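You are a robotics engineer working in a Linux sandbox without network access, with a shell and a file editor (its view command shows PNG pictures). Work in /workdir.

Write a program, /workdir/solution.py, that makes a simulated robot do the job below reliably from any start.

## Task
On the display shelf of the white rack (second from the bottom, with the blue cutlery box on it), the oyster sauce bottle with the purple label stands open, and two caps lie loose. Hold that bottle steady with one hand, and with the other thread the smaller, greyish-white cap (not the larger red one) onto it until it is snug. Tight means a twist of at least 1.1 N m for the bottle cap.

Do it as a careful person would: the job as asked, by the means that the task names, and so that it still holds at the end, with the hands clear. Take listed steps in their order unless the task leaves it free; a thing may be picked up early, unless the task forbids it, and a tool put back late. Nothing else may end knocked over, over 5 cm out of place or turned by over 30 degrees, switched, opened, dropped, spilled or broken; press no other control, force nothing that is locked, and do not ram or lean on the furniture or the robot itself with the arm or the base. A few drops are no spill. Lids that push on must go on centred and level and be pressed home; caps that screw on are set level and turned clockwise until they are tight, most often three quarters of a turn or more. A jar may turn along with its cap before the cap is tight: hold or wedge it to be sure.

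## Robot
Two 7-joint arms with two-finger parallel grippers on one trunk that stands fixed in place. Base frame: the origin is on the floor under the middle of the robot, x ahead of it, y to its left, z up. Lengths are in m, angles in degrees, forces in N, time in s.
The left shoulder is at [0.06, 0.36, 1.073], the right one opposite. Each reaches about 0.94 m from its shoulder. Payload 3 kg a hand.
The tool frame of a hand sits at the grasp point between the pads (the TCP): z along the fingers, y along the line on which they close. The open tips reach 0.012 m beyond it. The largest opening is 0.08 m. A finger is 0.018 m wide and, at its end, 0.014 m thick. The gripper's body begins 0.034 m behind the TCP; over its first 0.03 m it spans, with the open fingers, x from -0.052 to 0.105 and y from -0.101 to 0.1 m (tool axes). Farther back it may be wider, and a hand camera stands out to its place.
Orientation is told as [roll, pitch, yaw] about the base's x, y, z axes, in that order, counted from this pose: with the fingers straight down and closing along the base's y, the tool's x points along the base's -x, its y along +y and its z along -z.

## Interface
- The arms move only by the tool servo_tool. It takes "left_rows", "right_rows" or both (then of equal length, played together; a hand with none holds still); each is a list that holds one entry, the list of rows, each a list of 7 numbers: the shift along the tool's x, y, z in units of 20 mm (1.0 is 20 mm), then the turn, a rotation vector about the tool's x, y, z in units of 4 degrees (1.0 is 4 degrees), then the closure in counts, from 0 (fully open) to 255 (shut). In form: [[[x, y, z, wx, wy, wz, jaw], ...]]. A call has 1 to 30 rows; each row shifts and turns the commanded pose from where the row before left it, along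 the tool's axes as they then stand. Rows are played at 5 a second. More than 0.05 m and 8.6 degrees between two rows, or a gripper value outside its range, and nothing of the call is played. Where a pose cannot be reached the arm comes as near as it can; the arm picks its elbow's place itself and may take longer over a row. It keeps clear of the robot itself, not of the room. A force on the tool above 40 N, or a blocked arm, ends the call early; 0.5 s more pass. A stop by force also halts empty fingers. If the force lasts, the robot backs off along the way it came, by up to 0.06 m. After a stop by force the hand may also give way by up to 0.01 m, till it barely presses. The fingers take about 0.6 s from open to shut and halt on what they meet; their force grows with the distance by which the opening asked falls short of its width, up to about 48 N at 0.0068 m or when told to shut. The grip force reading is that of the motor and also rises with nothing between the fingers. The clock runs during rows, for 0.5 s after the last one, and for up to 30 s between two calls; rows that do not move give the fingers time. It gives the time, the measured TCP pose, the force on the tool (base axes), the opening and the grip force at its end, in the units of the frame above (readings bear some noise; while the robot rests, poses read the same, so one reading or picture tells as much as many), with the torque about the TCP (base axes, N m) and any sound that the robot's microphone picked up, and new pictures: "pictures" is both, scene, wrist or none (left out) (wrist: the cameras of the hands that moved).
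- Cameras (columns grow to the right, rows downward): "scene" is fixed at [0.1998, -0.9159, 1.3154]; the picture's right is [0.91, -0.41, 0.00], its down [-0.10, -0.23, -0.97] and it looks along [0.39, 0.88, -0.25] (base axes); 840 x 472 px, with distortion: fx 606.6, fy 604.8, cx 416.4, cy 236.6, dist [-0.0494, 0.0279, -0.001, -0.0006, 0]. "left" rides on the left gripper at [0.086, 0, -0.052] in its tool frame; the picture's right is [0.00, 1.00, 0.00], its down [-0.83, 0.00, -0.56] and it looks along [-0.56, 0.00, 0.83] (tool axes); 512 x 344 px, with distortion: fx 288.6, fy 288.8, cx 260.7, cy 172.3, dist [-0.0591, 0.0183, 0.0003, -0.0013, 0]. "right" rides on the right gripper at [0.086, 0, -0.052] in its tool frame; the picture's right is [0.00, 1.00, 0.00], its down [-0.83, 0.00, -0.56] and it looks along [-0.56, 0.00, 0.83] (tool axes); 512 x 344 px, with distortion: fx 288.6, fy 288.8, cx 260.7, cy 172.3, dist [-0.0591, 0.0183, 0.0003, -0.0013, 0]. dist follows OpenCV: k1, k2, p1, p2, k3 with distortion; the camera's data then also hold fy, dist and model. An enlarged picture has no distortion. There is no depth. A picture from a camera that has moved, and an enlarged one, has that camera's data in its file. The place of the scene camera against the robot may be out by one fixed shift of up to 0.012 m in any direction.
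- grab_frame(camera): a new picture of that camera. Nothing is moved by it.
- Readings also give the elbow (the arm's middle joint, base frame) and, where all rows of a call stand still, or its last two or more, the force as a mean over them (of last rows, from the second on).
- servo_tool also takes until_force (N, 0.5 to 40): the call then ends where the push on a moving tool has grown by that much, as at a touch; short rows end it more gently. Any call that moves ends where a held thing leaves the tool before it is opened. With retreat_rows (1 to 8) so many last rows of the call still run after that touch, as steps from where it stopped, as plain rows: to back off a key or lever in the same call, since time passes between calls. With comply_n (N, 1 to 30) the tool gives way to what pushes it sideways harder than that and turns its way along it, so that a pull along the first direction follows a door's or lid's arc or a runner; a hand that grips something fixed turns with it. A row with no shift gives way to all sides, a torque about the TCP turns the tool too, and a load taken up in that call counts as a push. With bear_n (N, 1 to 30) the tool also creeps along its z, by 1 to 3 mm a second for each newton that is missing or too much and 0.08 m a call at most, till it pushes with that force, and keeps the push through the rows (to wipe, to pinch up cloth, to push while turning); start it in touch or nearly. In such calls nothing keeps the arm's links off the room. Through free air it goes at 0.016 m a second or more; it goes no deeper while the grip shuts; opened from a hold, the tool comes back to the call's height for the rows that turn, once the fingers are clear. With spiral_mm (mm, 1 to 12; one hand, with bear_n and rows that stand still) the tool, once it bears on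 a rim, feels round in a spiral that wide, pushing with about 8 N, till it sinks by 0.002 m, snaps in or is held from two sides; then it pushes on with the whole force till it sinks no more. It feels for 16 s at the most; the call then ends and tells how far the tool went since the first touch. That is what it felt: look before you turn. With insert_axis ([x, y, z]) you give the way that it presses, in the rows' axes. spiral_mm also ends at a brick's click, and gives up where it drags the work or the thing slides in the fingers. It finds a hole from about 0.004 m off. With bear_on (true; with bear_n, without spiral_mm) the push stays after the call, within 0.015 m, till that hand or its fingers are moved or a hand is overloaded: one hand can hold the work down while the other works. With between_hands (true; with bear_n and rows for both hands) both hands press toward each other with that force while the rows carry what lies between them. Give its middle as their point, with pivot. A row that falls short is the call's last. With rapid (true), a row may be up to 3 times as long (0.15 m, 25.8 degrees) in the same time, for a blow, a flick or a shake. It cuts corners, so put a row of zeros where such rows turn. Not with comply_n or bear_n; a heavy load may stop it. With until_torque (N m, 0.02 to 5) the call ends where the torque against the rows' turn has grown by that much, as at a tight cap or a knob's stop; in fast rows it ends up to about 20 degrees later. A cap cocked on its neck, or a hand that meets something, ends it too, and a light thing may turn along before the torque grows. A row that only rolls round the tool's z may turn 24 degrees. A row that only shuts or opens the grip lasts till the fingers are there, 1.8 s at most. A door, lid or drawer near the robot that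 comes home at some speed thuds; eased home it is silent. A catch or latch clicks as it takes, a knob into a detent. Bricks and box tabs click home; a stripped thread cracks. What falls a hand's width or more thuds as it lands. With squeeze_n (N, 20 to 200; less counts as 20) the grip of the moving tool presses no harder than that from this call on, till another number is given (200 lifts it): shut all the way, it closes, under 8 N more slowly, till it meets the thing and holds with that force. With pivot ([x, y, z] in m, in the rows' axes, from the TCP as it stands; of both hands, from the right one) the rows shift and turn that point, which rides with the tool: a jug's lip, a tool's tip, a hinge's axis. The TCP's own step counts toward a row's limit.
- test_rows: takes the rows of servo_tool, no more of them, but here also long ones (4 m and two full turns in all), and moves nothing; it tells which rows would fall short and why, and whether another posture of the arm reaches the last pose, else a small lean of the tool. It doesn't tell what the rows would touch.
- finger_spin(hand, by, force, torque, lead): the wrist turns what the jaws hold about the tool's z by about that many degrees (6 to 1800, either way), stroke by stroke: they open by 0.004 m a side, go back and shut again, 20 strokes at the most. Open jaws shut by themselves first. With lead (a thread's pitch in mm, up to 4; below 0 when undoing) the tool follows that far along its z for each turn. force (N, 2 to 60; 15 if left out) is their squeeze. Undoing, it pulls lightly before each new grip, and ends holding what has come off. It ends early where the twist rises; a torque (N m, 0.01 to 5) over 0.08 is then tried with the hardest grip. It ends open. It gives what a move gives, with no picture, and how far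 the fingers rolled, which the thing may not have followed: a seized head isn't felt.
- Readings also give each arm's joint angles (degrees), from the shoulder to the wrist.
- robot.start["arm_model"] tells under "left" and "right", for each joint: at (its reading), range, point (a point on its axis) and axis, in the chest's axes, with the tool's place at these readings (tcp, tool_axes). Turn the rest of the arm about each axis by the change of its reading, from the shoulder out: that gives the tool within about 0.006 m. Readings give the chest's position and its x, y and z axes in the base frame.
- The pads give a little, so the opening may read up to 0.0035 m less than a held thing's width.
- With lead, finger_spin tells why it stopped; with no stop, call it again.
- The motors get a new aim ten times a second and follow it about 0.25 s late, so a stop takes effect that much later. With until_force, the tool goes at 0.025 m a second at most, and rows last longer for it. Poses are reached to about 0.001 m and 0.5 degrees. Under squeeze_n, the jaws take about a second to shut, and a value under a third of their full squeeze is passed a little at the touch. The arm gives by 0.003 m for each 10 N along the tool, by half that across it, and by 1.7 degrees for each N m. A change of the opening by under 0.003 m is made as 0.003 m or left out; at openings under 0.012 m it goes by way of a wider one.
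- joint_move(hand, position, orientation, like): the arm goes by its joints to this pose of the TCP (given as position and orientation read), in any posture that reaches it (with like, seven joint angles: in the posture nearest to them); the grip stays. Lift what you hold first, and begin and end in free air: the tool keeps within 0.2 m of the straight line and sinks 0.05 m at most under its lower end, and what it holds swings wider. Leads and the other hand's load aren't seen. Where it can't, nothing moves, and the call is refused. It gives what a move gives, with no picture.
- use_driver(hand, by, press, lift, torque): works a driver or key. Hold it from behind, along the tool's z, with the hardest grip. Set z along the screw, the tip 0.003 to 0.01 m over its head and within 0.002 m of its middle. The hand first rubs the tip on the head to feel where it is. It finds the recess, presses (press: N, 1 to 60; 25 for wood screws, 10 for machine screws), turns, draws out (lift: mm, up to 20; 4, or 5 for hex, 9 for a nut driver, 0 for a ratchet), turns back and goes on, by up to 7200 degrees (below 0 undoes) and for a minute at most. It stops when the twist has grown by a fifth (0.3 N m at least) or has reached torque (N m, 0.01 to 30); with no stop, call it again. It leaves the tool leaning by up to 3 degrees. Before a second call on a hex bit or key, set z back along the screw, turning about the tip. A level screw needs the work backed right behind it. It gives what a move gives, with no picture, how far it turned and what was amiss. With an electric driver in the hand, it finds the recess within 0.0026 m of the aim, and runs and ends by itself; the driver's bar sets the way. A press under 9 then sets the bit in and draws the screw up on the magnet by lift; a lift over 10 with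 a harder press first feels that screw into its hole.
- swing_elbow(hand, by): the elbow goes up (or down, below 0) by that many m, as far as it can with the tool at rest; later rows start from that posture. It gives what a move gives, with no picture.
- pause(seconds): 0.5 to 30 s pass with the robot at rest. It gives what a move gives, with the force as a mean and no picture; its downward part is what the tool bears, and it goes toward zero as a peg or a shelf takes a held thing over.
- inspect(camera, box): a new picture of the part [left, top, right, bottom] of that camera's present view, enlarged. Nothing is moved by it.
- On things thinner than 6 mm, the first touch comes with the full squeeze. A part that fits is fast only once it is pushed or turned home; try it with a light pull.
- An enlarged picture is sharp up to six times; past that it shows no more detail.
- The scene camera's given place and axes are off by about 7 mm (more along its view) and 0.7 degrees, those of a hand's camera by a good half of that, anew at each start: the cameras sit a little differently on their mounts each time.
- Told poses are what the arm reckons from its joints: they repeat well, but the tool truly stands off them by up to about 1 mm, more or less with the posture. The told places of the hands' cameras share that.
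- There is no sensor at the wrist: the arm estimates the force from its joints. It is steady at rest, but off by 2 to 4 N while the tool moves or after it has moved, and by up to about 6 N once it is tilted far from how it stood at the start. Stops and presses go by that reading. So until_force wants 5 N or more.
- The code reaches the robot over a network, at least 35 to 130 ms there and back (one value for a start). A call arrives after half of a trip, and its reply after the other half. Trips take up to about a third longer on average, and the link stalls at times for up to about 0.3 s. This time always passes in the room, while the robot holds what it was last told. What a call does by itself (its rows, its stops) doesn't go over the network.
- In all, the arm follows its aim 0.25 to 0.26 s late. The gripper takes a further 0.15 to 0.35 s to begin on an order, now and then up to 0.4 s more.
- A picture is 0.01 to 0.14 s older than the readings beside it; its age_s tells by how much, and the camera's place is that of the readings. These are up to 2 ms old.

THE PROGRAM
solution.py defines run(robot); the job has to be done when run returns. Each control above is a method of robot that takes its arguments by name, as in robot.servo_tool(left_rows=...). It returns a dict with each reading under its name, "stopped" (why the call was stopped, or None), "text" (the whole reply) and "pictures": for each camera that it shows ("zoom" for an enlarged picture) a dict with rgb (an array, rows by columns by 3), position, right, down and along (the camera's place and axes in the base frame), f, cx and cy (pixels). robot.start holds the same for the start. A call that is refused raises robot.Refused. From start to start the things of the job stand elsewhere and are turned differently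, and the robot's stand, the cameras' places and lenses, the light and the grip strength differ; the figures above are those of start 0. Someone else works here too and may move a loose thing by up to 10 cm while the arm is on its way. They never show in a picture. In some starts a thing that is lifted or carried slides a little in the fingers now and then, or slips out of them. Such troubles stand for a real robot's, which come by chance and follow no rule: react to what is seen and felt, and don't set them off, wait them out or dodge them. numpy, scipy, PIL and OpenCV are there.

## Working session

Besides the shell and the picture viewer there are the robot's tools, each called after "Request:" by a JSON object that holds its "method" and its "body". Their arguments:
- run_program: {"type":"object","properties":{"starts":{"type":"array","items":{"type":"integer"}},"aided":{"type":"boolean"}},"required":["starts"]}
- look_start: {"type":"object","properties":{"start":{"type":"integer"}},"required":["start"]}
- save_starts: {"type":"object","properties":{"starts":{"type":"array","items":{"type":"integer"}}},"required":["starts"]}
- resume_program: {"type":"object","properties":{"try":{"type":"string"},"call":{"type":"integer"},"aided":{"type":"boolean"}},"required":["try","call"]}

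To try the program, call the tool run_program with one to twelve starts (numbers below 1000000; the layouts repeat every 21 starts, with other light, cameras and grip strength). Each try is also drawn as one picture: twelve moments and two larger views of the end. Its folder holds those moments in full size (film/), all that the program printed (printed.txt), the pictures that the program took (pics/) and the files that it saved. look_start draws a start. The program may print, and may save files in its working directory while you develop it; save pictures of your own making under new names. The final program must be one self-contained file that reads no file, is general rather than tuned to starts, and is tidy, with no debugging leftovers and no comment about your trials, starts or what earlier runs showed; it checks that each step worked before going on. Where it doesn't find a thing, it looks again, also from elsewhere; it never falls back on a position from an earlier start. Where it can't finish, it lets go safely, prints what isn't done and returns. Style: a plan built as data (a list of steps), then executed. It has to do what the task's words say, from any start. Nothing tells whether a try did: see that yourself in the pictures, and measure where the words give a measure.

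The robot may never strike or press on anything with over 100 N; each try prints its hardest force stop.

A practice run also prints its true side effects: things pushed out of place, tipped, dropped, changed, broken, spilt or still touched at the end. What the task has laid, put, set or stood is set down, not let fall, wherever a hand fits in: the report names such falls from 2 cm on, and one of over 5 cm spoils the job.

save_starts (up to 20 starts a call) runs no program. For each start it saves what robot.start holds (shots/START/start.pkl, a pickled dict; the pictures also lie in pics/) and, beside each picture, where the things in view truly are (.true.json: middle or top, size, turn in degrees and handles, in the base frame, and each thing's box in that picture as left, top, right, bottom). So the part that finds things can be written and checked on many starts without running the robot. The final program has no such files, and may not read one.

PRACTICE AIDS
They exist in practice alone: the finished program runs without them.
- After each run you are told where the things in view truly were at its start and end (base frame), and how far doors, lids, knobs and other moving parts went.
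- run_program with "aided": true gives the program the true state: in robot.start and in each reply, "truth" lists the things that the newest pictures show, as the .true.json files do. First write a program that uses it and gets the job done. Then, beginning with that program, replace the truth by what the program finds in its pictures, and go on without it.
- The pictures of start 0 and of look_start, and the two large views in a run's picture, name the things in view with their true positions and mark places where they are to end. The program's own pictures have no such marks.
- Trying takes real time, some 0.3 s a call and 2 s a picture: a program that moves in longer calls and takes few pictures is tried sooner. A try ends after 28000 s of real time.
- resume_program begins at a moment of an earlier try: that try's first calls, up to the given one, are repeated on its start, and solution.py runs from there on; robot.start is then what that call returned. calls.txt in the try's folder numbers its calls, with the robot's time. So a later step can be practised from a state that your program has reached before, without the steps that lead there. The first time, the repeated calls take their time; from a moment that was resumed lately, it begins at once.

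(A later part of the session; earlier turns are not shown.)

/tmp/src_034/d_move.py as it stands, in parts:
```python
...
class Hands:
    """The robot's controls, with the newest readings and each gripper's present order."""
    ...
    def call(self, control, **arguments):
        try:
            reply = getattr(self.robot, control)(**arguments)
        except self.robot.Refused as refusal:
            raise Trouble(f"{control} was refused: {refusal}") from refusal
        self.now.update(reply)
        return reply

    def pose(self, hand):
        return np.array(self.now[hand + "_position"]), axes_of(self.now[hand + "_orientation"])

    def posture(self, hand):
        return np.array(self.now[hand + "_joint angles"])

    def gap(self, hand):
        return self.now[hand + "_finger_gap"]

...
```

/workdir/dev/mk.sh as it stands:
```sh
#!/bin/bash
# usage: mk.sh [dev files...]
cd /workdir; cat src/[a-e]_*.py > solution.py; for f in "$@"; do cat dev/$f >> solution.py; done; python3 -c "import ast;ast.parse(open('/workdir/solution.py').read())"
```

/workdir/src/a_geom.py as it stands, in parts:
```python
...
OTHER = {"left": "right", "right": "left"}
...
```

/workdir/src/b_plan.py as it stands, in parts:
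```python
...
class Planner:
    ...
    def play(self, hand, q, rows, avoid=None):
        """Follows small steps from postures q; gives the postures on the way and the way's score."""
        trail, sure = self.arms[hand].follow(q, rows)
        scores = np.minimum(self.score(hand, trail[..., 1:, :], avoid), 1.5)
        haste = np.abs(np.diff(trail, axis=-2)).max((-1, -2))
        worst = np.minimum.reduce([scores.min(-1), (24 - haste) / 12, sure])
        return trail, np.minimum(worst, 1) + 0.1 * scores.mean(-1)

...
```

Request:
{"method": "run_program", "body": {"starts": [126,127,129,130,131,132,133,136,137,138,139,142]}}

```text
start 126: the program ran to its end; ended at 422 s after 277 calls; force stops 0; side effects: none; picture: runs/034_start126/film.png
truly, at the start (base frame, m): oyster sauce bottle middle [0.799, 0.056, 0.89], turned 28.0 degrees; magnetic price tag middle [0.747, -0.154, 1.215], turned -90.0 degrees; magnetic price tag middle [0.747, 0.25, 1.215], turned -90.0 degrees; magnetic price tag middle [0.747, 0.132, 1.215], turned -90.0 degrees; magnetic price tag middle [0.747, 0.014, 1.215], turned -90.0 degrees; magnetic price tag middle [0.747, -0.34, 1.215], turned -90.0 degrees; oyster sauce bottle middle [0.833, -0.221, 1.326], turned -89.0 degrees; oyster sauce bottle middle [0.836, -0.108, 1.326], turned -100.0 degrees; light soy sauce bottle middle [0.835, 0.246, 1.357], turned -77.0 degrees; magnetic price tag middle [0.747, -0.458, 1.215], turned -90.0 degrees; sugar jar middle [0.838, -0.341, 1.283], turned -88.0 degrees; dark soy sauce bottle middle [0.838, 0.134, 1.357], turned -89.0 degrees; rice vinegar bottle middle [0.834, 0.01, 1.357], turned -77.0 degrees; magnetic price tag middle [0.747, -0.232, 0.762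], turned -90.0 degrees; jar lid middle [0.82, -0.25, 0.81], turned -90.0 degrees
truly, at the end (base frame, m): oyster sauce bottle middle [0.794, 0.055, 0.89], turned 13.0 degrees; bottle cap middle [0.794, 0.055, 0.977], turned 169.0 degrees; magnetic price tag middle [0.747, 0.052, 0.772], turned -90.0 degrees; magnetic price tag middle [0.747, 0.014, 1.215], turned -90.0 degrees; magnetic price tag middle [0.747, -0.232, 0.762], turned -90.0 degrees; magnetic price tag middle [0.747, 0.132, 1.215], turned -90.0 degrees; magnetic price tag middle [0.747, -0.154, 1.215], turned -90.0 degrees; magnetic price tag middle [0.747, 0.25, 1.215], turned -90.0 degrees; display cutlery box lid middle [0.936, 0.275, 0.868], turned to -0.0 degrees (shut 0.0, open 110.0); cutlery box middle [0.936, 0.276, 0.831], turned -86.0 degrees; rice vinegar bottle middle [0.834, 0.01, 1.357], turned -77.0 degrees; oyster sauce bottle middle [0.836, -0.108, 1.326], turned -100.0 degrees; dark soy sauce bottle middle [0.838, 0.134, 1.357], turned -89.0 degrees; magnetic price tag middle [0.747, -0.34, 1.215], turned -90.0 degrees; light soy sauce bottle middle [0.983, -0.184, 0.831], turned 150.0 degrees; bottle cap middle [1.039, -0.086, 0.831], turned 150.0 degrees
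truly, parts that move: display cutlery box lid turns from 0 (shut) to 110 (open) degrees: -0 at the start, -0 to -0 on the way, -0 at the end
The cap took a twist of 1.43 N m.
The cap is tight and the bottle stands in its place.

start 127: the program ran to its end; ended at 423 s after 289 calls; force stops 0; side effects: none; picture: runs/034_start127/film.png
truly, at the start (base frame, m): oyster sauce bottle middle [0.801, 0.036, 0.89], turned 138.0 degrees; magnetic price tag middle [0.547, 0.132, 1.215], turned -90.0 degrees; magnetic price tag middle [0.547, 0.25, 1.215], turned -90.0 degrees; magnetic price tag middle [0.547, -0.154, 1.215], turned -90.0 degrees; magnetic price tag middle [0.547, 0.014, 1.215], turned -90.0 degrees; magnetic price tag middle [0.547, -0.34, 1.215], turned -90.0 degrees; dark soy sauce bottle middle [0.638, 0.135, 1.357], turned -89.0 degrees; light soy sauce bottle middle [0.635, 0.246, 1.357], turned -77.0 degrees; oyster sauce bottle middle [0.633, -0.221, 1.326], turned -89.0 degrees; oyster sauce bottle middle [0.636, -0.108, 1.326], turned -100.0 degrees; sugar jar middle [0.639, -0.341, 1.283], turned -88.0 degrees; rice vinegar bottle middle [0.634, 0.01, 1.357], turned -77.0 degrees; magnetic price tag middle [0.547, -0.458, 1.215], turned -90.0 degrees; oyster sauce bottle middle [0.745, -0.104, 1.326], turned -90.0 degrees; jar lid middle [0.62, -0.25, 0.81], turned -90.0 degrees; magnetic price tag middle [0.547, -0.232, 0.762], turned -90.0 degrees
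truly, at the end (base frame, m): oyster sauce bottle middle [0.805, 0.035, 0.89], turned 139.0 degrees; magnetic price tag middle [0.547, 0.052, 0.772], turned -90.0 degrees; magnetic price tag middle [0.547, 0.132, 1.215], turned -90.0 degrees; magnetic price tag middle [0.547, 0.014, 1.215], turned -90.0 degrees; magnetic price tag middle [0.547, 0.25, 1.215], turned -90.0 degrees; display cutlery box lid middle [0.736, 0.276, 0.868], turned to -0.0 degrees (shut 0.0, open 110.0); cutlery box middle [0.736, 0.276, 0.831], turned -85.0 degrees; bottle cap middle [0.805, 0.035, 0.977], turned -102.0 degrees; magnetic price tag middle [0.547, -0.154, 1.215], turned -90.0 degrees; magnetic price tag middle [0.547, -0.232, 0.762], turned -90.0 degrees; jar lid middle [0.62, -0.25, 0.81], turned -90.0 degrees; dark soy sauce bottle middle [0.638, 0.135, 1.357], turned -89.0 degrees; rice vinegar bottle middle [0.634, 0.01, 1.357], turned -77.0 degrees; oyster sauce bottle middle [0.636, -0.108, 1.326], turned -100.0 degrees; bottle cap middle [0.839, -0.086, 0.831], turned 150.0 degrees; light soy sauce bottle middle [0.635, 0.246, 1.357], turned -77.0 degrees
truly, parts that move: display cutlery box lid turns from 0 (shut) to 110 (open) degrees: -0 at the start, -0 to -0 on the way, -0 at the end; display carton flap turns from 0 (shut) to 170 (open) degrees: -0 at the start, -0 to -0 on the way, -0 at the end
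The cap took a twist of 1.26 N m.
The cap is tight and the bottle stands in its place.

start 129: the program ran to its end; ended at 450 s after 302 calls; force stops 0; side effects: none; picture: runs/034_start129/film.png
truly, at the start (base frame, m): oyster sauce bottle middle [0.896, -0.035, 0.89], turned 60.0 degrees; magnetic price tag middle [0.697, 0.1, 1.215], turned -90.0 degrees; magnetic price tag middle [0.697, -0.304, 1.215], turned -90.0 degrees; magnetic price tag middle [0.697, -0.018, 1.215], turned -90.0 degrees; magnetic price tag middle [0.697, -0.136, 1.215], turned -90.0 degrees; light soy sauce bottle middle [0.785, 0.096, 1.357], turned -77.0 degrees; magnetic price tag middle [0.697, -0.49, 1.215], turned -90.0 degrees; oyster sauce bottle middle [0.786, -0.258, 1.326], turned -100.0 degrees; oyster sauce bottle middle [0.783, -0.371, 1.326], turned -89.0 degrees; dark soy sauce bottle middle [0.788, -0.015, 1.357], turned -89.0 degrees; rice vinegar bottle middle [0.784, -0.14, 1.357], turned -77.0 degrees; sugar jar middle [0.789, -0.491, 1.283], turned -88.0 degrees; light soy sauce bottle middle [0.896, 0.103, 1.357], turned -93.0 degrees; magnetic price tag middle [0.697, -0.608, 1.215], turned -90.0 degrees; dark soy sauce bottle middle [0.895, -0.021, 1.357], turned -92.0 degrees; display cutlery box lid middle [0.886, 0.126, 0.868], turned to -0.0 degrees (shut 0.0, open 110.0)
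truly, at the end (base frame, m): oyster sauce bottle middle [0.895, -0.031, 0.89], turned 61.0 degrees; magnetic price tag middle [0.697, -0.098, 0.772], turned -90.0 degrees; magnetic price tag middle [0.697, -0.304, 1.215], turned -90.0 degrees; magnetic price tag middle [0.697, -0.136, 1.215], turned -90.0 degrees; jar lid middle [0.77, -0.4, 0.81], turned -90.0 degrees; magnetic price tag middle [0.697, -0.018, 1.215], turned -90.0 degrees; bottle cap middle [0.895, -0.031, 0.977], turned -25.0 degrees; light soy sauce bottle middle [0.933, -0.334, 0.831], turned 150.0 degrees; magnetic price tag middle [0.697, -0.49, 1.215], turned -90.0 degrees; oyster sauce bottle middle [0.786, -0.258, 1.326], turned -100.0 degrees; jar lid middle [0.85, -0.526, 0.888], turned -92.0 degrees; bottle cap middle [0.989, -0.236, 0.831], turned 150.0 degrees; oyster sauce bottle middle [0.783, -0.371, 1.326], turned -89.0 degrees; rice vinegar bottle middle [0.784, -0.14, 1.357], turned -77.0 degrees; display cutlery box lid middle [0.886, 0.126, 0.868], turned to -0.0 degrees (shut 0.0, open 110.0); sugar jar middle [0.85, -0.526, 0.847], turned -92.0 degrees
truly, parts that move: display cutlery box lid turns from 0 (shut) to 110 (open) degrees: -0 at the start, -0 to -0 on the way, -0 at the end
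The cap took a twist of 1.35 N m.
The cap is tight and the bottle stands in its place.

start 130: the program ran to its end; ended at 385 s after 270 calls; force stops 0; side effects: none; picture: runs/034_start130/film.png
truly, at the start (base frame, m): oyster sauce bottle middle [0.696, -0.163, 0.89], turned -74.0 degrees; magnetic price tag middle [0.597, 0.132, 1.215], turned -90.0 degrees; magnetic price tag middle [0.597, 0.014, 1.215], turned -90.0 degrees; magnetic price tag middle [0.597, 0.25, 1.215], turned -90.0 degrees; sugar jar middle [0.689, -0.341, 1.283], turned -88.0 degrees; magnetic price tag middle [0.597, -0.154, 1.215], turned -90.0 degrees; msg seasoning jar middle [0.683, -0.458, 1.307], turned -85.0 degrees; oyster sauce bottle middle [0.683, -0.221, 1.326], turned -89.0 degrees; dark soy sauce bottle middle [0.688, 0.135, 1.357], turned -89.0 degrees; rice vinegar bottle middle [0.684, 0.01, 1.357], turned -77.0 degrees; jar lid middle [0.758, -0.449, 0.932], turned -104.0 degrees; light soy sauce bottle middle [0.685, 0.246, 1.357], turned -77.0 degrees; jar lid middle [0.75, -0.376, 0.888], turned -92.0 degrees; oyster sauce bottle middle [0.686, -0.108, 1.326], turned -100.0 degrees; jar lid middle [0.67, -0.25, 0.81], turned -90.0 degrees; sugar jar middle [0.75, -0.376, 0.847], turned -92.0 degrees
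truly, at the end (base frame, m): oyster sauce bottle middle [0.694, -0.162, 0.89], turned -74.0 degrees; jar lid middle [0.67, -0.25, 0.81], turned -90.0 degrees; bottle cap middle [0.694, -0.162, 0.977], turned -113.0 degrees; magnetic price tag middle [0.597, 0.014, 1.215], turned -90.0 degrees; magnetic price tag middle [0.597, 0.132, 1.215], turned -90.0 degrees; jar lid middle [0.75, -0.376, 0.888], turned -92.0 degrees; sugar jar middle [0.75, -0.376, 0.847], turned -92.0 degrees; oyster sauce bottle middle [0.686, -0.108, 1.326], turned -100.0 degrees; light soy sauce bottle middle [0.833, -0.184, 0.831], turned 150.0 degrees; oyster sauce bottle middle [0.683, -0.221, 1.326], turned -89.0 degrees; rice vinegar bottle middle [0.684, 0.01, 1.357], turned -77.0 degrees; jar lid middle [0.758, -0.449, 0.932], turned -104.0 degrees; msg seasoning jar middle [0.758, -0.449, 0.871], turned -104.0 degrees; magnetic price tag middle [0.597, 0.25, 1.215], turned -90.0 degrees; sugar jar middle [0.689, -0.341, 1.283], turned -88.0 degrees
truly, parts that move: display cutlery box lid turns from 0 (shut) to 110 (open) degrees: -0 at the start, -0 to -0 on the way, -0 at the end
The cap took a twist of 1.38 N m.
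The cap is tight and the bottle stands in its place.

start 131: the program did not end by itself; ended at 123 s after 80 calls; force stops 0; side effects: oyster was pushed out of place; oyster is still touched; picture: runs/034_start131/film.png
truly, at the start (base frame, m): oyster sauce bottle middle [0.859, -0.056, 0.89], turned 44.0 degrees; oyster sauce bottle middle [0.733, -0.321, 1.326], turned -89.0 degrees; light soy sauce bottle middle [0.735, 0.146, 1.357], turned -77.0 degrees; rice vinegar bottle middle [0.734, -0.09, 1.357], turned -77.0 degrees; dark soy sauce bottle middle [0.738, 0.035, 1.357], turned -89.0 degrees; rice vinegar bottle middle [0.842, -0.089, 1.357], turned -87.0 degrees; light soy sauce bottle middle [0.846, 0.153, 1.357], turned -93.0 degrees; jar lid middle [0.72, -0.35, 0.81], turned -90.0 degrees; dark soy sauce bottle middle [0.845, 0.029, 1.357], turned -92.0 degrees; jar lid middle [0.8, -0.476, 0.888], turned -92.0 degrees; magnetic price tag middle [0.647, -0.332, 0.762], turned -90.0 degrees
truly, at the end (base frame, m): oyster sauce bottle middle [0.45, 0.101, 0.929], turned 73.0 degrees; bottle cap middle [0.77, -0.07, 0.807], turned -90.0 degrees; display cutlery box lid middle [0.836, 0.176, 0.868], turned to -0.0 degrees (shut 0.0, open 110.0); cutlery box middle [0.836, 0.176, 0.831], turned -85.0 degrees; dark soy sauce bottle middle [0.738, 0.035, 1.357], turned -89.0 degrees; rice vinegar bottle middle [0.734, -0.09, 1.357], turned -77.0 degrees
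truly, parts that move: display cutlery box lid turns from 0 (shut) to 110 (open) degrees: -0 at the start, -0 to -0 on the way, -0 at the end

start 132: the program ran to its end; ended at 568 s after 399 calls; force stops 0; side effects: oyster was pushed out of place; oyster is still touched; picture: runs/034_start132/film.png
truly, at the start (base frame, m): oyster sauce bottle middle [0.516, 0.001, 0.89], turned 158.0 degrees; magnetic price tag middle [0.447, 0.114, 1.215], turned -90.0 degrees; magnetic price tag middle [0.447, 0.232, 1.215], turned -90.0 degrees; magnetic price tag middle [0.447, -0.054, 1.215], turned -90.0 degrees; magnetic price tag middle [0.447, -0.24, 1.215], turned -90.0 degrees; oyster sauce bottle middle [0.533, -0.121, 1.326], turned -89.0 degrees; magnetic price tag middle [0.447, 0.35, 1.215], turned -90.0 degrees; sugar jar middle [0.539, -0.241, 1.283], turned -88.0 degrees; dark soy sauce bottle middle [0.538, 0.235, 1.357], turned -89.0 degrees; magnetic price tag middle [0.447, -0.358, 1.215], turned -90.0 degrees; light soy sauce bottle middle [0.535, 0.346, 1.357], turned -77.0 degrees; msg seasoning jar middle [0.533, -0.358, 1.307], turned -85.0 degrees; sugar jar middle [0.648, -0.238, 1.283], turned -90.0 degrees; jar lid middle [0.6, -0.276, 0.888], turned -92.0 degrees; jar lid middle [0.608, -0.349, 0.932], turned -104.0 degrees; jar lid middle [0.52, -0.15, 0.81], turned -90.0 degrees
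truly, at the end (base frame, m): oyster sauce bottle middle [0.299, 0.301, 0.926], turned -178.0 degrees; bottle cap middle [0.3, 0.3, 1.013], turned -42.0 degrees; magnetic price tag middle [0.447, 0.152, 0.772], turned -90.0 degrees; magnetic price tag middle [0.447, 0.232, 1.215], turned -90.0 degrees; magnetic price tag middle [0.447, 0.35, 1.215], turned -90.0 degrees; magnetic price tag middle [0.447, 0.114, 1.215], turned -90.0 degrees; display cutlery box lid middle [0.636, 0.376, 0.868], turned to -0.0 degrees (shut 0.0, open 110.0); cutlery box middle [0.636, 0.376, 0.831], turned -85.0 degrees; magnetic price tag middle [0.447, -0.054, 1.215], turned -90.0 degrees; dark soy sauce bottle middle [0.538, 0.235, 1.357], turned -89.0 degrees; light soy sauce bottle middle [0.535, 0.346, 1.357], turned -77.0 degrees; rice vinegar bottle middle [0.534, 0.11, 1.357], turned -77.0 degrees
truly, parts that move: display cutlery box lid turns from 0 (shut) to 110 (open) degrees: -0 at the start, -0 to -0 on the way, -0 at the end; display carton flap turns from 0 (shut) to 170 (open) degrees: -0 at the start, -0 to -0 on the way, -0 at the end
The cap took a twist of 1.44 N m.
Could not take the bottle back: the right hand fell short of its aim
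Could not take the bottle back: the right hand fell short of its aim
Could not take the bottle back: the right hand fell short of its aim
Could not take the bottle back: the right hand fell short of its aim
Could not take the bottle back: the right hand fell short of its aim
Could not take the bottle back: the right hand fell short of its aim
Could not take the bottle back: the right hand fell short of its aim
Could not take the bottle back: the right hand fell short of its aim
Not done: take the bottle back; stand the bottle back; make sure that the bottle is in its place

start 133: the program ran to its end; ended at 108 s after 71 calls; force stops 0; side effects: oyster broken; spilled 177 ml or g; something was spilt; picture: runs/034_start133/film.png
truly, at the start (base frame, m): oyster sauce bottle middle [0.784, -0.048, 0.89], turned -159.0 degrees; light soy sauce bottle middle [0.785, 0.096, 1.357], turned -77.0 degrees; magnetic price tag middle [0.697, -0.018, 1.215], turned -90.0 degrees; magnetic price tag middle [0.697, -0.304, 1.215], turned -90.0 degrees; dark soy sauce bottle middle [0.788, -0.015, 1.357], turned -89.0 degrees; light soy sauce bottle middle [0.896, 0.103, 1.357], turned -93.0 degrees; bottle cap middle [0.785, 0.096, 1.47], turned -77.0 degrees; magnetic price tag middle [0.697, -0.49, 1.215], turned -90.0 degrees; dark soy sauce bottle middle [0.895, -0.021, 1.357], turned -92.0 degrees; oyster sauce bottle middle [0.786, -0.258, 1.326], turned -100.0 degrees; bottle cap middle [0.788, -0.015, 1.47], turned -89.0 degrees; oyster sauce bottle middle [0.783, -0.371, 1.326], turned -89.0 degrees; bottle cap middle [0.896, 0.103, 1.47], turned -93.0 degrees; rice vinegar bottle middle [0.784, -0.14, 1.357], turned -77.0 degrees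; magnetic price tag middle [0.697, -0.608, 1.215], turned -90.0 degrees; sugar jar middle [0.789, -0.491, 1.283], turned -88.0 degrees
truly, at the end (base frame, m): oyster sauce bottle middle [7.714, -0.489, -60.011], turned 1.0 degrees; magnetic price tag middle [0.697, -0.098, 0.772], turned -90.0 degrees; magnetic price tag middle [0.697, 0.1, 1.215], turned -90.0 degrees; display cutlery box lid middle [0.886, 0.126, 0.868], turned to -0.0 degrees (shut 0.0, open 110.0); magnetic price tag middle [0.697, -0.018, 1.215], turned -90.0 degrees; cutlery box middle [0.886, 0.126, 0.831], turned -85.0 degrees; bottle cap middle [0.82, -0.12, 0.807], turned -90.0 degrees; magnetic price tag middle [0.697, -0.136, 1.215], turned -90.0 degrees
truly, parts that move: display cutlery box lid turns from 0 (shut) to 110 (open) degrees: -0 at the start, -0 to -0 on the way, -0 at the end
Could not hold the bottle steady: stopped in row 11 (right hand): the held thing left the tool; the commanded pose is now the measured one
Not done: hold the bottle steady; find the cap; pick up the cap; set the cap on the bottle; run the cap down its thread; tighten the cap

start 136: the program ran to its end; ended at 385 s after 253 calls; force stops 0; side effects: none; picture: runs/034_start136/film.png
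truly, at the start (base frame, m): oyster sauce bottle middle [0.819, 0.035, 0.89], turned -105.0 degrees; magnetic price tag middle [0.497, 0.2, 1.215], turned -90.0 degrees; magnetic price tag middle [0.497, -0.204, 1.215], turned -90.0 degrees; magnetic price tag middle [0.497, -0.036, 1.215], turned -90.0 degrees; oyster sauce bottle middle [0.586, -0.158, 1.326], turned -100.0 degrees; dark soy sauce bottle middle [0.588, 0.085, 1.357], turned -89.0 degrees; magnetic price tag middle [0.497, -0.39, 1.215], turned -90.0 degrees; oyster sauce bottle middle [0.583, -0.271, 1.326], turned -89.0 degrees; rice vinegar bottle middle [0.584, -0.04, 1.357], turned -77.0 degrees; light soy sauce bottle middle [0.696, 0.203, 1.357], turned -93.0 degrees; oyster sauce bottle middle [0.695, -0.154, 1.326], turned -90.0 degrees; rice vinegar bottle middle [0.692, -0.039, 1.357], turned -87.0 degrees; magnetic price tag middle [0.497, 0.002, 0.772], turned -90.0 degrees; jar lid middle [0.57, -0.3, 0.81], turned -90.0 degrees; magnetic price tag middle [0.497, -0.282, 0.762], turned -90.0 degrees; bottle cap middle [0.62, -0.02, 0.807], turned -90.0 degrees
truly, at the end (base frame, m): magnetic price tag middle [0.497, 0.082, 1.215], turned -90.0 degrees; magnetic price tag middle [0.497, 0.2, 1.215], turned -90.0 degrees; magnetic price tag middle [0.497, 0.002, 0.772], turned -90.0 degrees; magnetic price tag middle [0.497, -0.036, 1.215], turned -90.0 degrees; display cutlery box lid middle [0.686, 0.226, 0.868], turned to -0.0 degrees (shut 0.0, open 110.0); cutlery box middle [0.686, 0.226, 0.831], turned -85.0 degrees; magnetic price tag middle [0.497, -0.204, 1.215], turned -90.0 degrees; dark soy sauce bottle middle [0.588, 0.085, 1.357], turned -89.0 degrees; light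 soy sauce bottle middle [0.585, 0.196, 1.357], turned -77.0 degrees; rice vinegar bottle middle [0.584, -0.04, 1.357], turned -77.0 degrees
truly, parts that move: display cutlery box lid turns from 0 (shut) to 110 (open) degrees: -0 at the start, -0 to -0 on the way, -0 at the end; display carton flap turns from 0 (shut) to 170 (open) degrees: -0 at the start, -0 to -0 on the way, -0 at the end
The cap took a twist of 1.43 N m.
The cap is tight and the bottle stands in its place.

start 137: the program ran to its end; ended at 420 s after 284 calls; force stops 0; side effects: none; picture: runs/034_start137/film.png
truly, at the start (base frame, m): oyster sauce bottle middle [0.858, 0.086, 0.89], turned 126.0 degrees; magnetic price tag middle [0.697, -0.204, 1.215], turned -90.0 degrees; oyster sauce bottle middle [0.783, -0.271, 1.326], turned -89.0 degrees; magnetic price tag middle [0.697, -0.036, 1.215], turned -90.0 degrees; oyster sauce bottle middle [0.786, -0.158, 1.326], turned -100.0 degrees; sugar jar middle [0.788, -0.391, 1.283], turned -88.0 degrees; magnetic price tag middle [0.697, 0.082, 1.215], turned -90.0 degrees; jar lid middle [0.788, -0.391, 1.324], turned -88.0 degrees; rice vinegar bottle middle [0.784, -0.04, 1.357], turned -77.0 degrees; sugar jar middle [0.898, -0.388, 1.283], turned -90.0 degrees; msg seasoning jar middle [0.783, -0.508, 1.307], turned -85.0 degrees; jar lid middle [0.898, -0.388, 1.324], turned -90.0 degrees; jar lid middle [0.77, -0.3, 0.81], turned -90.0 degrees; jar lid middle [0.783, -0.508, 1.368], turned -85.0 degrees; light soy sauce bottle middle [0.896, 0.203, 1.357], turned -93.0 degrees; jar lid middle [0.85, -0.426, 0.888], turned -92.0 degrees
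truly, at the end (base frame, m): oyster sauce bottle middle [0.863, 0.084, 0.89], turned 109.0 degrees; magnetic price tag middle [0.697, 0.002, 0.772], turned -90.0 degrees; magnetic price tag middle [0.697, -0.204, 1.215], turned -90.0 degrees; magnetic price tag middle [0.697, -0.282, 0.762], turned -90.0 degrees; magnetic price tag middle [0.697, -0.036, 1.215], turned -90.0 degrees; jar lid middle [0.77, -0.3, 0.81], turned -90.0 degrees; bottle cap middle [0.863, 0.084, 0.977], turned -125.0 degrees; magnetic price tag middle [0.697, 0.082, 1.215], turned -90.0 degrees; light soy sauce bottle middle [0.933, -0.234, 0.831], turned 150.0 degrees; oyster sauce bottle middle [0.786, -0.158, 1.326], turned -100.0 degrees; magnetic price tag middle [0.697, 0.2, 1.215], turned -90.0 degrees; bottle cap middle [0.989, -0.136, 0.831], turned 150.0 degrees; oyster sauce bottle middle [0.783, -0.271, 1.326], turned -89.0 degrees; rice vinegar bottle middle [0.784, -0.04, 1.357], turned -77.0 degrees; display cutlery box lid middle [0.886, 0.225, 0.868], turned to -0.0 degrees (shut 0.0, open 110.0); cutlery box middle [0.886, 0.226, 0.831], turned -86.0 degrees
truly, parts that move: display cutlery box lid turns from 0 (shut) to 110 (open) degrees: -0 at the start, -0 to -0 on the way, -0 at the end
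The cap took a twist of 1.51 N m.
The cap is tight and the bottle stands in its place.

start 138: the program ran to its end; ended at 493 s after 343 calls; force stops 0; side effects: none; picture: runs/034_start138/film.png
truly, at the start (base frame, m): oyster sauce bottle middle [0.779, 0.097, 0.89], turned 92.0 degrees; magnetic price tag middle [0.497, -0.204, 1.215], turned -90.0 degrees; magnetic price tag middle [0.497, -0.036, 1.215], turned -90.0 degrees; light soy sauce bottle middle [0.585, 0.196, 1.357], turned -77.0 degrees; oyster sauce bottle middle [0.586, -0.158, 1.326], turned -100.0 degrees; dark soy sauce bottle middle [0.588, 0.085, 1.357], turned -89.0 degrees; rice vinegar bottle middle [0.584, -0.04, 1.357], turned -77.0 degrees; oyster sauce bottle middle [0.583, -0.271, 1.326], turned -89.0 degrees; magnetic price tag middle [0.497, -0.39, 1.215], turned -90.0 degrees; dark soy sauce bottle middle [0.695, 0.079, 1.357], turned -92.0 degrees; sugar jar middle [0.589, -0.391, 1.283], turned -88.0 degrees; rice vinegar bottle middle [0.692, -0.039, 1.357], turned -87.0 degrees; display cutlery box lid middle [0.686, 0.226, 0.868], turned to -0.0 degrees (shut 0.0, open 110.0); jar lid middle [0.57, -0.3, 0.81], turned -90.0 degrees; magnetic price tag middle [0.497, 0.002, 0.772], turned -90.0 degrees; bottle cap middle [0.62, -0.02, 0.807], turned -90.0 degrees
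truly, at the end (base frame, m): oyster sauce bottle middle [0.782, 0.098, 0.89], turned 85.0 degrees; magnetic price tag middle [0.497, 0.082, 1.215], turned -90.0 degrees; magnetic price tag middle [0.497, 0.2, 1.215], turned -90.0 degrees; magnetic price tag middle [0.497, 0.002, 0.772], turned -90.0 degrees; magnetic price tag middle [0.497, -0.036, 1.215], turned -90.0 degrees; display cutlery box lid middle [0.686, 0.226, 0.868], turned to -0.0 degrees (shut 0.0, open 110.0); cutlery box middle [0.686, 0.226, 0.831], turned -85.0 degrees; magnetic price tag middle [0.497, -0.204, 1.215], turned -90.0 degrees; dark soy sauce bottle middle [0.588, 0.085, 1.357], turned -89.0 degrees; light soy sauce bottle middle [0.585, 0.196, 1.357], turned -77.0 degrees; rice vinegar bottle middle [0.584, -0.04, 1.357], turned -77.0 degrees; bottle cap middle [0.782, 0.098, 0.977], turned -79.0 degrees
truly, parts that move: display cutlery box lid turns from 0 (shut) to 110 (open) degrees: -0 at the start, -0 to -0 on the way, -0 at the end; display carton flap turns from 0 (shut) to 170 (open) degrees: -0 at the start, -0 to -0 on the way, -0 at the end
The cap took a twist of 1.33 N m.
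The cap is tight and the bottle stands in its place.

start 139: the program ran to its end; ended at 353 s after 244 calls; force stops 0; side effects: none; picture: runs/034_start139/film.png
truly, at the start (base frame, m): oyster sauce bottle middle [0.632, -0.472, 0.89], turned 68.0 degrees; magnetic price tag middle [0.503, -0.483, 1.215], turned -135.0 degrees; magnetic price tag middle [0.384, -0.602, 1.215], turned -135.0 degrees; magnetic price tag middle [0.586, -0.399, 1.215], turned -135.0 degrees; rice vinegar bottle middle [0.562, -0.547, 1.357], turned -122.0 degrees; oyster sauce bottle middle [0.48, -0.632, 1.326], turned -145.0 degrees; magnetic price tag middle [0.67, -0.316, 1.215], turned -135.0 degrees; dark soy sauce bottle middle [0.652, -0.462, 1.357], turned -134.0 degrees; oyster sauce bottle middle [0.398, -0.71, 1.326], turned -134.0 degrees; magnetic price tag middle [0.253, -0.733, 1.215], turned -135.0 degrees; light soy sauce bottle middle [0.729, -0.381, 1.357], turned -122.0 degrees; rice vinegar bottle middle [0.639, -0.623, 1.357], turned -132.0 degrees; oyster sauce bottle middle [0.559, -0.706, 1.326], turned -135.0 degrees
truly, at the end (base frame, m): oyster sauce bottle middle [0.635, -0.473, 0.89], turned 60.0 degrees; magnetic price tag middle [0.67, -0.316, 1.215], turned -135.0 degrees; magnetic price tag middle [0.586, -0.399, 1.215], turned -135.0 degrees; bottle cap middle [0.635, -0.473, 0.977], turned -80.0 degrees; display cutlery box lid middle [0.821, -0.432, 0.868], turned to -0.0 degrees (shut 0.0, open 110.0); magnetic price tag middle [0.53, -0.456, 0.772], turned -135.0 degrees; cutlery box middle [0.822, -0.431, 0.831], turned -130.0 degrees; magnetic price tag middle [0.503, -0.483, 1.215], turned -135.0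 degrees; light soy sauce bottle middle [0.729, -0.381, 1.357], turned -122.0 degrees
truly, parts that move: display cutlery box lid turns from 0 (shut) to 110 (open) degrees: -0 at the start, -0 to -0 on the way, -0 at the end; display carton flap turns from 0 (shut) to 170 (open) degrees: -0 at the start, -0 to -0 on the way, -0 at the end
The cap took a twist of 1.26 N m.
The cap is tight and the bottle stands in its place.

start 142: the program ran to its end; ended at 374 s after 261 calls; force stops 0; side effects: none; picture: runs/034_start142/film.png
truly, at the start (base frame, m): oyster sauce bottle middle [0.802, -0.007, 0.89], turned 155.0 degrees; magnetic price tag middle [0.547, 0.15, 1.215], turned -90.0 degrees; magnetic price tag middle [0.547, -0.254, 1.215], turned -90.0 degrees; magnetic price tag middle [0.547, 0.032, 1.215], turned -90.0 degrees; magnetic price tag middle [0.547, -0.086, 1.215], turned -90.0 degrees; light soy sauce bottle middle [0.635, 0.146, 1.357], turned -77.0 degrees; oyster sauce bottle middle [0.636, -0.208, 1.326], turned -100.0 degrees; magnetic price tag middle [0.547, -0.44, 1.215], turned -90.0 degrees; oyster sauce bottle middle [0.633, -0.321, 1.326], turned -89.0 degrees; sugar jar middle [0.638, -0.441, 1.283], turned -88.0 degrees; light soy sauce bottle middle [0.746, 0.153, 1.357], turned -93.0 degrees; jar lid middle [0.638, -0.441, 1.324], turned -88.0 degrees; magnetic price tag middle [0.547, -0.558, 1.215], turned -90.0 degrees; sugar jar middle [0.748, -0.438, 1.283], turned -90.0 degrees; msg seasoning jar middle [0.633, -0.558, 1.307], turned -85.0 degrees; display cutlery box lid middle [0.736, 0.175, 0.868], turned to -0.0 degrees (shut 0.0, open 110.0)
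truly, at the end (base frame, m): oyster sauce bottle middle [0.807, -0.006, 0.89], turned 150.0 degrees; magnetic price tag middle [0.547, -0.048, 0.772], turned -90.0 degrees; magnetic price tag middle [0.547, -0.332, 0.762], turned -90.0 degrees; magnetic price tag middle [0.547, -0.086, 1.215], turned -90.0 degrees; magnetic price tag middle [0.547, 0.032, 1.215], turned -90.0 degrees; magnetic price tag middle [0.547, 0.15, 1.215], turned -90.0 degrees; magnetic price tag middle [0.547, -0.254, 1.215], turned -90.0 degrees; bottle cap middle [0.807, -0.006, 0.977], turned -96.0 degrees; display cutlery box lid middle [0.736, 0.175, 0.868], turned to -0.0 degrees (shut 0.0, open 110.0); cutlery box middle [0.736, 0.176, 0.831], turned -86.0 degrees; light soy sauce bottle middle [0.783, -0.284, 0.831], turned 150.0 degrees; jar lid middle [0.7, -0.476, 0.888], turned -92.0 degrees; sugar jar middle [0.7, -0.476, 0.847], turned -92.0 degrees; rice vinegar bottle middle [0.634, -0.09, 1.357], turned -77.0 degrees; dark soy sauce bottle middle [0.638, 0.034, 1.357], turned -89.0 degrees; oyster sauce bottle middle [0.636, -0.208, 1.326], turned -100.0 degrees
truly, parts that move: display cutlery box lid turns from 0 (shut) to 110 (open) degrees: -0 at the start, -0 to -0 on the way, -0 at the end
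The cap took a twist of 1.33 N m.
The cap is tight and the bottle stands in its place.
```

```bash
cd /workdir; for s in 131 132 133; do echo == $s; ls runs/034_start$s; cat runs/034_start$s/printed.txt | tail -5; done; tail -14 runs/034_start131/calls.txt; tail -14 runs/034_start133/calls.txt; uptime; ps aux | grep -c python
```

```text
== 131
calls.txt
film
film.png
pics
printed.txt
solution.py
== 132
calls.txt
film
film.png
pics
printed.txt
solution.py
Could not take the bottle back: the right hand fell short of its aim
Could not take the bottle back: the right hand fell short of its aim
Could not take the bottle back: the right hand fell short of its aim
Could not take the bottle back: the right hand fell short of its aim
Not done: take the bottle back; stand the bottle back; make sure that the bottle is in its place
== 133
calls.txt
film
film.png
pics
printed.txt
solution.py
Could not hold the bottle steady: stopped in row 11 (right hand): the held thing left the tool; the commanded pose is now the measured one
Not done: hold the bottle steady; find the cap; pick up the cap; set the cap on the bottle; run the cap down its thread; tighten the cap
67 98.1 s servo_tool
68 99.4 s servo_tool
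69 100.7 s servo_tool
70 102.0 s servo_tool
71 104.9 s servo_tool
72 107.0 s servo_tool
73 110.4 s servo_tool
74 113.2 s servo_tool
75 115.4 s servo_tool
76 116.8 s servo_tool
77 118.2 s servo_tool
78 119.8 s servo_tool
79 121.6 s servo_tool
80 123.4 s servo_tool
58 84.7 s servo_tool
59 85.9 s servo_tool
60 87.2 s servo_tool
61 90.3 s servo_tool
62 92.8 s servo_tool
63 95.6 s servo_tool
64 96.9 s servo_tool
65 98.3 s servo_tool
66 99.7 s servo_tool
67 101.0 s servo_tool
68 102.8 s servo_tool
69 105.5 s servo_tool
70 107.0 s servo_tool
71 108.0 s servo_tool
 01:58:48 up 12:35,  0 users,  load average: 0.02, 1.12, 1.31
2
```

View /workdir/runs/034_start133/film.png

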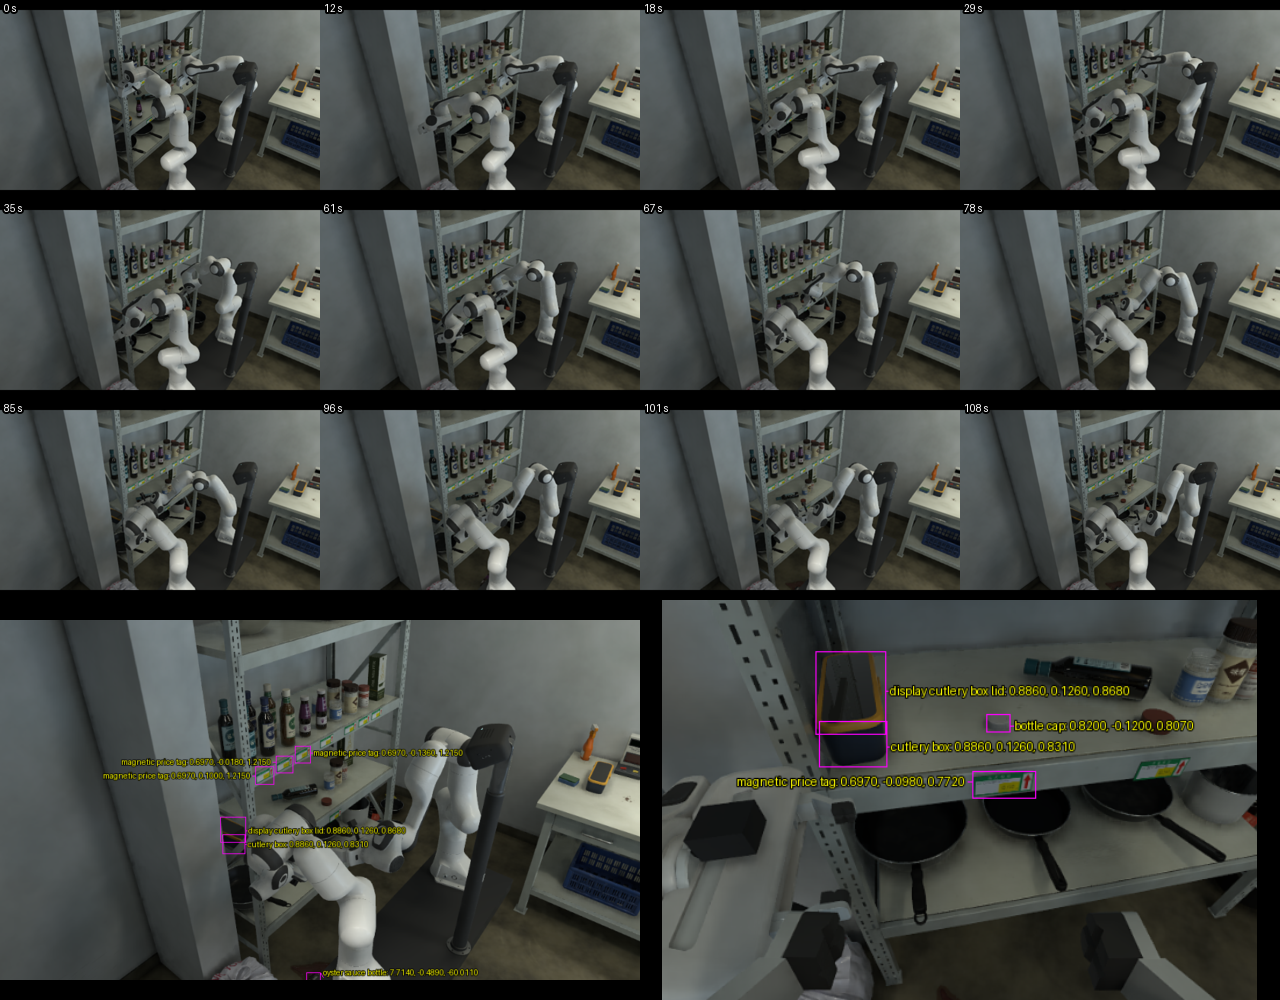

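```bash
cd /workdir; cat > dev/exp12.py <<'E'

def run(robot):
    H=Hands(robot); np.set_printoptions(suppress=True,precision=4,linewidth=200)
    def show(tag):
        print(tag,[(t["centre"],t["yaw"],t["tilt"]) for t in H.now.get("truth",[]) if t["name"]=="oyster sauce bottle" and t["centre"][2]<1.15],*[(h[0],H.pose(h)[0],H.gap(h),H.now[h+'_contact_force']) for h in OTHER],H.now.get('stopped'))
    show('start'); print(H.posture('left'),H.posture('right'),H.now['right_orientation'],H.now['right_grip_force'])
    H.call('grab_frame',camera='right');H.call('grab_frame',camera='left')
    for k in range(3):
        H.play('left',[[0,0,1.66/2,0,0,0]]*2); show(k)
E
dev/mk.sh exp12.py
```

```text
(no output)
```

Request:
{"method": "resume_program", "body": {"try": "034_start133", "call": 62, "aided": true}}

```text
start 133: the program ran to its end; ended at 96 s after 5 calls; force stops 0; side effects: oyster broken; spilled 177 ml or g; something was spilt; picture: runs/035_start133/film.png
truly, at the start (base frame, m): oyster sauce bottle middle [0.784, -0.048, 0.89], turned -159.0 degrees; light soy sauce bottle middle [0.785, 0.096, 1.357], turned -77.0 degrees; magnetic price tag middle [0.697, -0.018, 1.215], turned -90.0 degrees; magnetic price tag middle [0.697, -0.304, 1.215], turned -90.0 degrees; dark soy sauce bottle middle [0.788, -0.015, 1.357], turned -89.0 degrees; light soy sauce bottle middle [0.896, 0.103, 1.357], turned -93.0 degrees; bottle cap middle [0.785, 0.096, 1.47], turned -77.0 degrees; magnetic price tag middle [0.697, -0.49, 1.215], turned -90.0 degrees; dark soy sauce bottle middle [0.895, -0.021, 1.357], turned -92.0 degrees; oyster sauce bottle middle [0.786, -0.258, 1.326], turned -100.0 degrees; bottle cap middle [0.788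, -0.015, 1.47], turned -89.0 degrees; oyster sauce bottle middle [0.783, -0.371, 1.326], turned -89.0 degrees; bottle cap middle [0.896, 0.103, 1.47], turned -93.0 degrees; rice vinegar bottle middle [0.784, -0.14, 1.357], turned -77.0 degrees; magnetic price tag middle [0.697, -0.608, 1.215], turned -90.0 degrees; sugar jar middle [0.789, -0.491, 1.283], turned -88.0 degrees
truly, at the end (base frame, m): oyster sauce bottle middle [7.72, -0.488, -59.992], turned 10.0 degrees; magnetic price tag middle [0.697, -0.098, 0.772], turned -90.0 degrees; magnetic price tag middle [0.697, -0.018, 1.215], turned -90.0 degrees; magnetic price tag middle [0.697, 0.1, 1.215], turned -90.0 degrees; magnetic price tag middle [0.697, -0.136, 1.215], turned -90.0 degrees; bottle cap middle [0.82, -0.12, 0.807], turned -90.0 degrees; display cutlery box lid middle [0.886, 0.126, 0.868], turned to -0.0 degrees (shut 0.0, open 110.0); cutlery box middle [0.886, 0.126, 0.831], turned -85.0 degrees; magnetic price tag middle [0.697, -0.304, 1.215], turned -90.0 degrees; dark soy sauce bottle middle [0.788, -0.015, 1.357], turned -89.0 degrees; light soy sauce bottle middle [0.785, 0.096, 1.357], turned -77.0 degrees; rice vinegar bottle middle [0.784, -0.14, 1.357], turned -77.0 degrees
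truly, parts that move: display cutlery box lid turns from 0 (shut) to 110 (open) degrees: -0 at the start, -0 to -0 on the way, -0 at the end
start [([0.518, -0.003, 0.914], -165.0, 5)] ('l', array([0.4988, 0.1032, 0.9003]), 0.08, [-0.8, -0.2, 0.8]) ('r', array([0.4968, 0.0007, 1.0103]), 0.0306, [3.1, -3.3, -3.7]) None
[ -33.9   33.6   41.3  135.7   86.1   68.6 -162.2] [  44.5    7.9   11.1  135.6 -104.2   69.1  -36.5] [0.6, 80.0, 169.8] 48.9
0 [([0.518, -0.003, 0.914], -165.0, 5)] ('l', array([0.4988, 0.0693, 0.8996]), 0.08, [-1.1, 0.0, 2.1]) ('r', array([0.4969, 0.0008, 1.0106]), 0.0306, [3.1, -3.3, -3.7]) None
1 [([0.518, -0.003, 0.914], -165.0, 5)] ('l', array([0.4994, 0.037 , 0.9003]), 0.08, [-1.0, -0.2, 0.4]) ('r', array([0.4968, 0.0007, 1.0106]), 0.0306, [1.8, -2.2, -2.8]) None
2 [([0.402, -0.033, 0.046], 20.0, 102)] ('l', array([0.5003, 0.0032, 0.9001]), 0.08, [-0.3, -0.9, 0.2]) ('r', array([0.497 , 0.0008, 1.0114]), 0.0, [2.7, -2.5, -0.9]) stopped in row 2 (right hand): the held thing left the tool; the commanded pose is now the measured one
```

```bash
cd /workdir; cat > solution.py <<'E'
def run(robot):
    s=robot.start
    print([(t["centre"],t["yaw"],t["tilt"]) for t in s.get("truth",[]) if t["name"]=="oyster sauce bottle" and t["centre"][2]<1.15],[s['right_'+k] for k in ('position','orientation','finger_gap','contact_force','grip_force')])
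    r=robot.grab_frame(camera='right'); print([(t["centre"],t["yaw"],t["tilt"]) for t in r.get("truth",[]) if t["name"]=="oyster sauce bottle" and t["centre"][2]<1.15])
E
```

```text
(no output)
```

Request:
{"method": "resume_program", "body": {"try": "034_start133", "call": 59, "aided": true}}

```text
start 133: the program ran to its end; ended at 86 s after 1 calls; force stops 0; side effects: oyster is still touched; picture: runs/036_start133/film.png
truly, at the start (base frame, m): oyster sauce bottle middle [0.784, -0.048, 0.89], turned -159.0 degrees; light soy sauce bottle middle [0.785, 0.096, 1.357], turned -77.0 degrees; magnetic price tag middle [0.697, -0.018, 1.215], turned -90.0 degrees; magnetic price tag middle [0.697, -0.304, 1.215], turned -90.0 degrees; dark soy sauce bottle middle [0.788, -0.015, 1.357], turned -89.0 degrees; light soy sauce bottle middle [0.896, 0.103, 1.357], turned -93.0 degrees; bottle cap middle [0.785, 0.096, 1.47], turned -77.0 degrees; magnetic price tag middle [0.697, -0.49, 1.215], turned -90.0 degrees; dark soy sauce bottle middle [0.895, -0.021, 1.357], turned -92.0 degrees; oyster sauce bottle middle [0.786, -0.258, 1.326], turned -100.0 degrees; bottle cap middle [0.788, -0.015, 1.47], turned -89.0 degrees; oyster sauce bottle middle [0.783, -0.371, 1.326], turned -89.0 degrees; bottle cap middle [0.896, 0.103, 1.47], turned -93.0 degrees; rice vinegar bottle middle [0.784, -0.14, 1.357], turned -77.0 degrees; magnetic price tag middle [0.697, -0.608, 1.215], turned -90.0 degrees; sugar jar middle [0.789, -0.491, 1.283], turned -88.0 degrees
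truly, at the end (base frame, m): oyster sauce bottle middle [0.784, -0.049, 0.903], turned -160.0 degrees; bottle cap middle [0.82, -0.12, 0.807], turned -90.0 degrees; magnetic price tag middle [0.697, -0.098, 0.772], turned -90.0 degrees; display cutlery box lid middle [0.886, 0.126, 0.868], turned to -0.0 degrees (shut 0.0, open 110.0); magnetic price tag middle [0.697, -0.018, 1.215], turned -90.0 degrees; magnetic price tag middle [0.697, -0.136, 1.215], turned -90.0 degrees; cutlery box middle [0.886, 0.126, 0.831], turned -85.0 degrees; magnetic price tag middle [0.697, 0.1, 1.215], turned -90.0 degrees; bottle cap middle [0.989, -0.236, 0.831], turned 150.0 degrees; dark soy sauce bottle middle [0.788, -0.015, 1.357], turned -89.0 degrees; magnetic price tag middle [0.697, -0.304, 1.215], turned -90.0 degrees; rice vinegar bottle middle [0.784, -0.14, 1.357], turned -77.0 degrees; dark soy sauce bottle middle [0.895, -0.021, 1.357], turned -92.0 degrees; light soy sauce bottle middle [0.933, -0.334, 0.831], turned 150.0 degrees; rice vinegar bottle middle [0.892, -0.139, 1.357], turned -87.0 degrees; light soy sauce bottle middle [0.785, 0.096, 1.357], turned -77.0 degrees
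truly, parts that move: display cutlery box lid turns from 0 (shut) to 110 (open) degrees: -0 at the start, -0 to -0 on the way, -0 at the end
[([0.784, -0.049, 0.903], -160.0, 1)] [[0.7802, -0.0487, 0.9848], [-0.9, 79.8, 172.2], 0.0315, [1.0, -2.3, -3.8], 48.9]
[([0.784, -0.049, 0.903], -160.0, 1)]
```

Request:
{"method": "resume_program", "body": {"try": "034_start133", "call": 61, "aided": true}}

```text
start 133: the program ran to its end; ended at 90 s after 1 calls; force stops 0; side effects: oyster was pushed out of place; oyster is still touched; picture: runs/037_start133/film.png
truly, at the start (base frame, m): oyster sauce bottle middle [0.784, -0.048, 0.89], turned -159.0 degrees; light soy sauce bottle middle [0.785, 0.096, 1.357], turned -77.0 degrees; magnetic price tag middle [0.697, -0.018, 1.215], turned -90.0 degrees; magnetic price tag middle [0.697, -0.304, 1.215], turned -90.0 degrees; dark soy sauce bottle middle [0.788, -0.015, 1.357], turned -89.0 degrees; light soy sauce bottle middle [0.896, 0.103, 1.357], turned -93.0 degrees; bottle cap middle [0.785, 0.096, 1.47], turned -77.0 degrees; magnetic price tag middle [0.697, -0.49, 1.215], turned -90.0 degrees; dark soy sauce bottle middle [0.895, -0.021, 1.357], turned -92.0 degrees; oyster sauce bottle middle [0.786, -0.258, 1.326], turned -100.0 degrees; bottle cap middle [0.788, -0.015, 1.47], turned -89.0 degrees; oyster sauce bottle middle [0.783, -0.371, 1.326], turned -89.0 degrees; bottle cap middle [0.896, 0.103, 1.47], turned -93.0 degrees; rice vinegar bottle middle [0.784, -0.14, 1.357], turned -77.0 degrees; magnetic price tag middle [0.697, -0.608, 1.215], turned -90.0 degrees; sugar jar middle [0.789, -0.491, 1.283], turned -88.0 degrees
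truly, at the end (base frame, m): oyster sauce bottle middle [0.624, -0.143, 0.889], turned -164.0 degrees; magnetic price tag middle [0.697, -0.098, 0.772], turned -90.0 degrees; magnetic price tag middle [0.697, -0.136, 1.215], turned -90.0 degrees; magnetic price tag middle [0.697, -0.018, 1.215], turned -90.0 degrees; bottle cap middle [0.82, -0.12, 0.807], turned -90.0 degrees; magnetic price tag middle [0.697, -0.304, 1.215], turned -90.0 degrees; magnetic price tag middle [0.697, -0.382, 0.762], turned -90.0 degrees; magnetic price tag middle [0.697, 0.1, 1.215], turned -90.0 degrees; jar lid middle [0.77, -0.4, 0.81], turned -90.0 degrees; oyster sauce bottle middle [0.786, -0.258, 1.326], turned -100.0 degrees; rice vinegar bottle middle [0.784, -0.14, 1.357], turned -77.0 degrees; display cutlery box lid middle [0.886, 0.126, 0.868], turned to -0.0 degrees (shut 0.0, open 110.0); cutlery box middle [0.886, 0.126, 0.831], turned -85.0 degrees; dark soy sauce bottle middle [0.788, -0.015, 1.357], turned -89.0 degrees; light soy sauce bottle middle [0.933, -0.334, 0.831], turned 150.0 degrees; bottle cap middle [0.989, -0.236, 0.831], turned 150.0 degrees
truly, parts that move: display cutlery box lid turns from 0 (shut) to 110 (open) degrees: -0 at the start, -0 to -0 on the way, -0 at the end
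[([0.624, -0.143, 0.889], -164.0, 6)] [[0.6025, -0.1388, 0.9851], [0.9, 79.9, 171.4], 0.0306, [2.4, -1.7, 0.3], 48.9]
[([0.624, -0.143, 0.889], -164.0, 6)]
```

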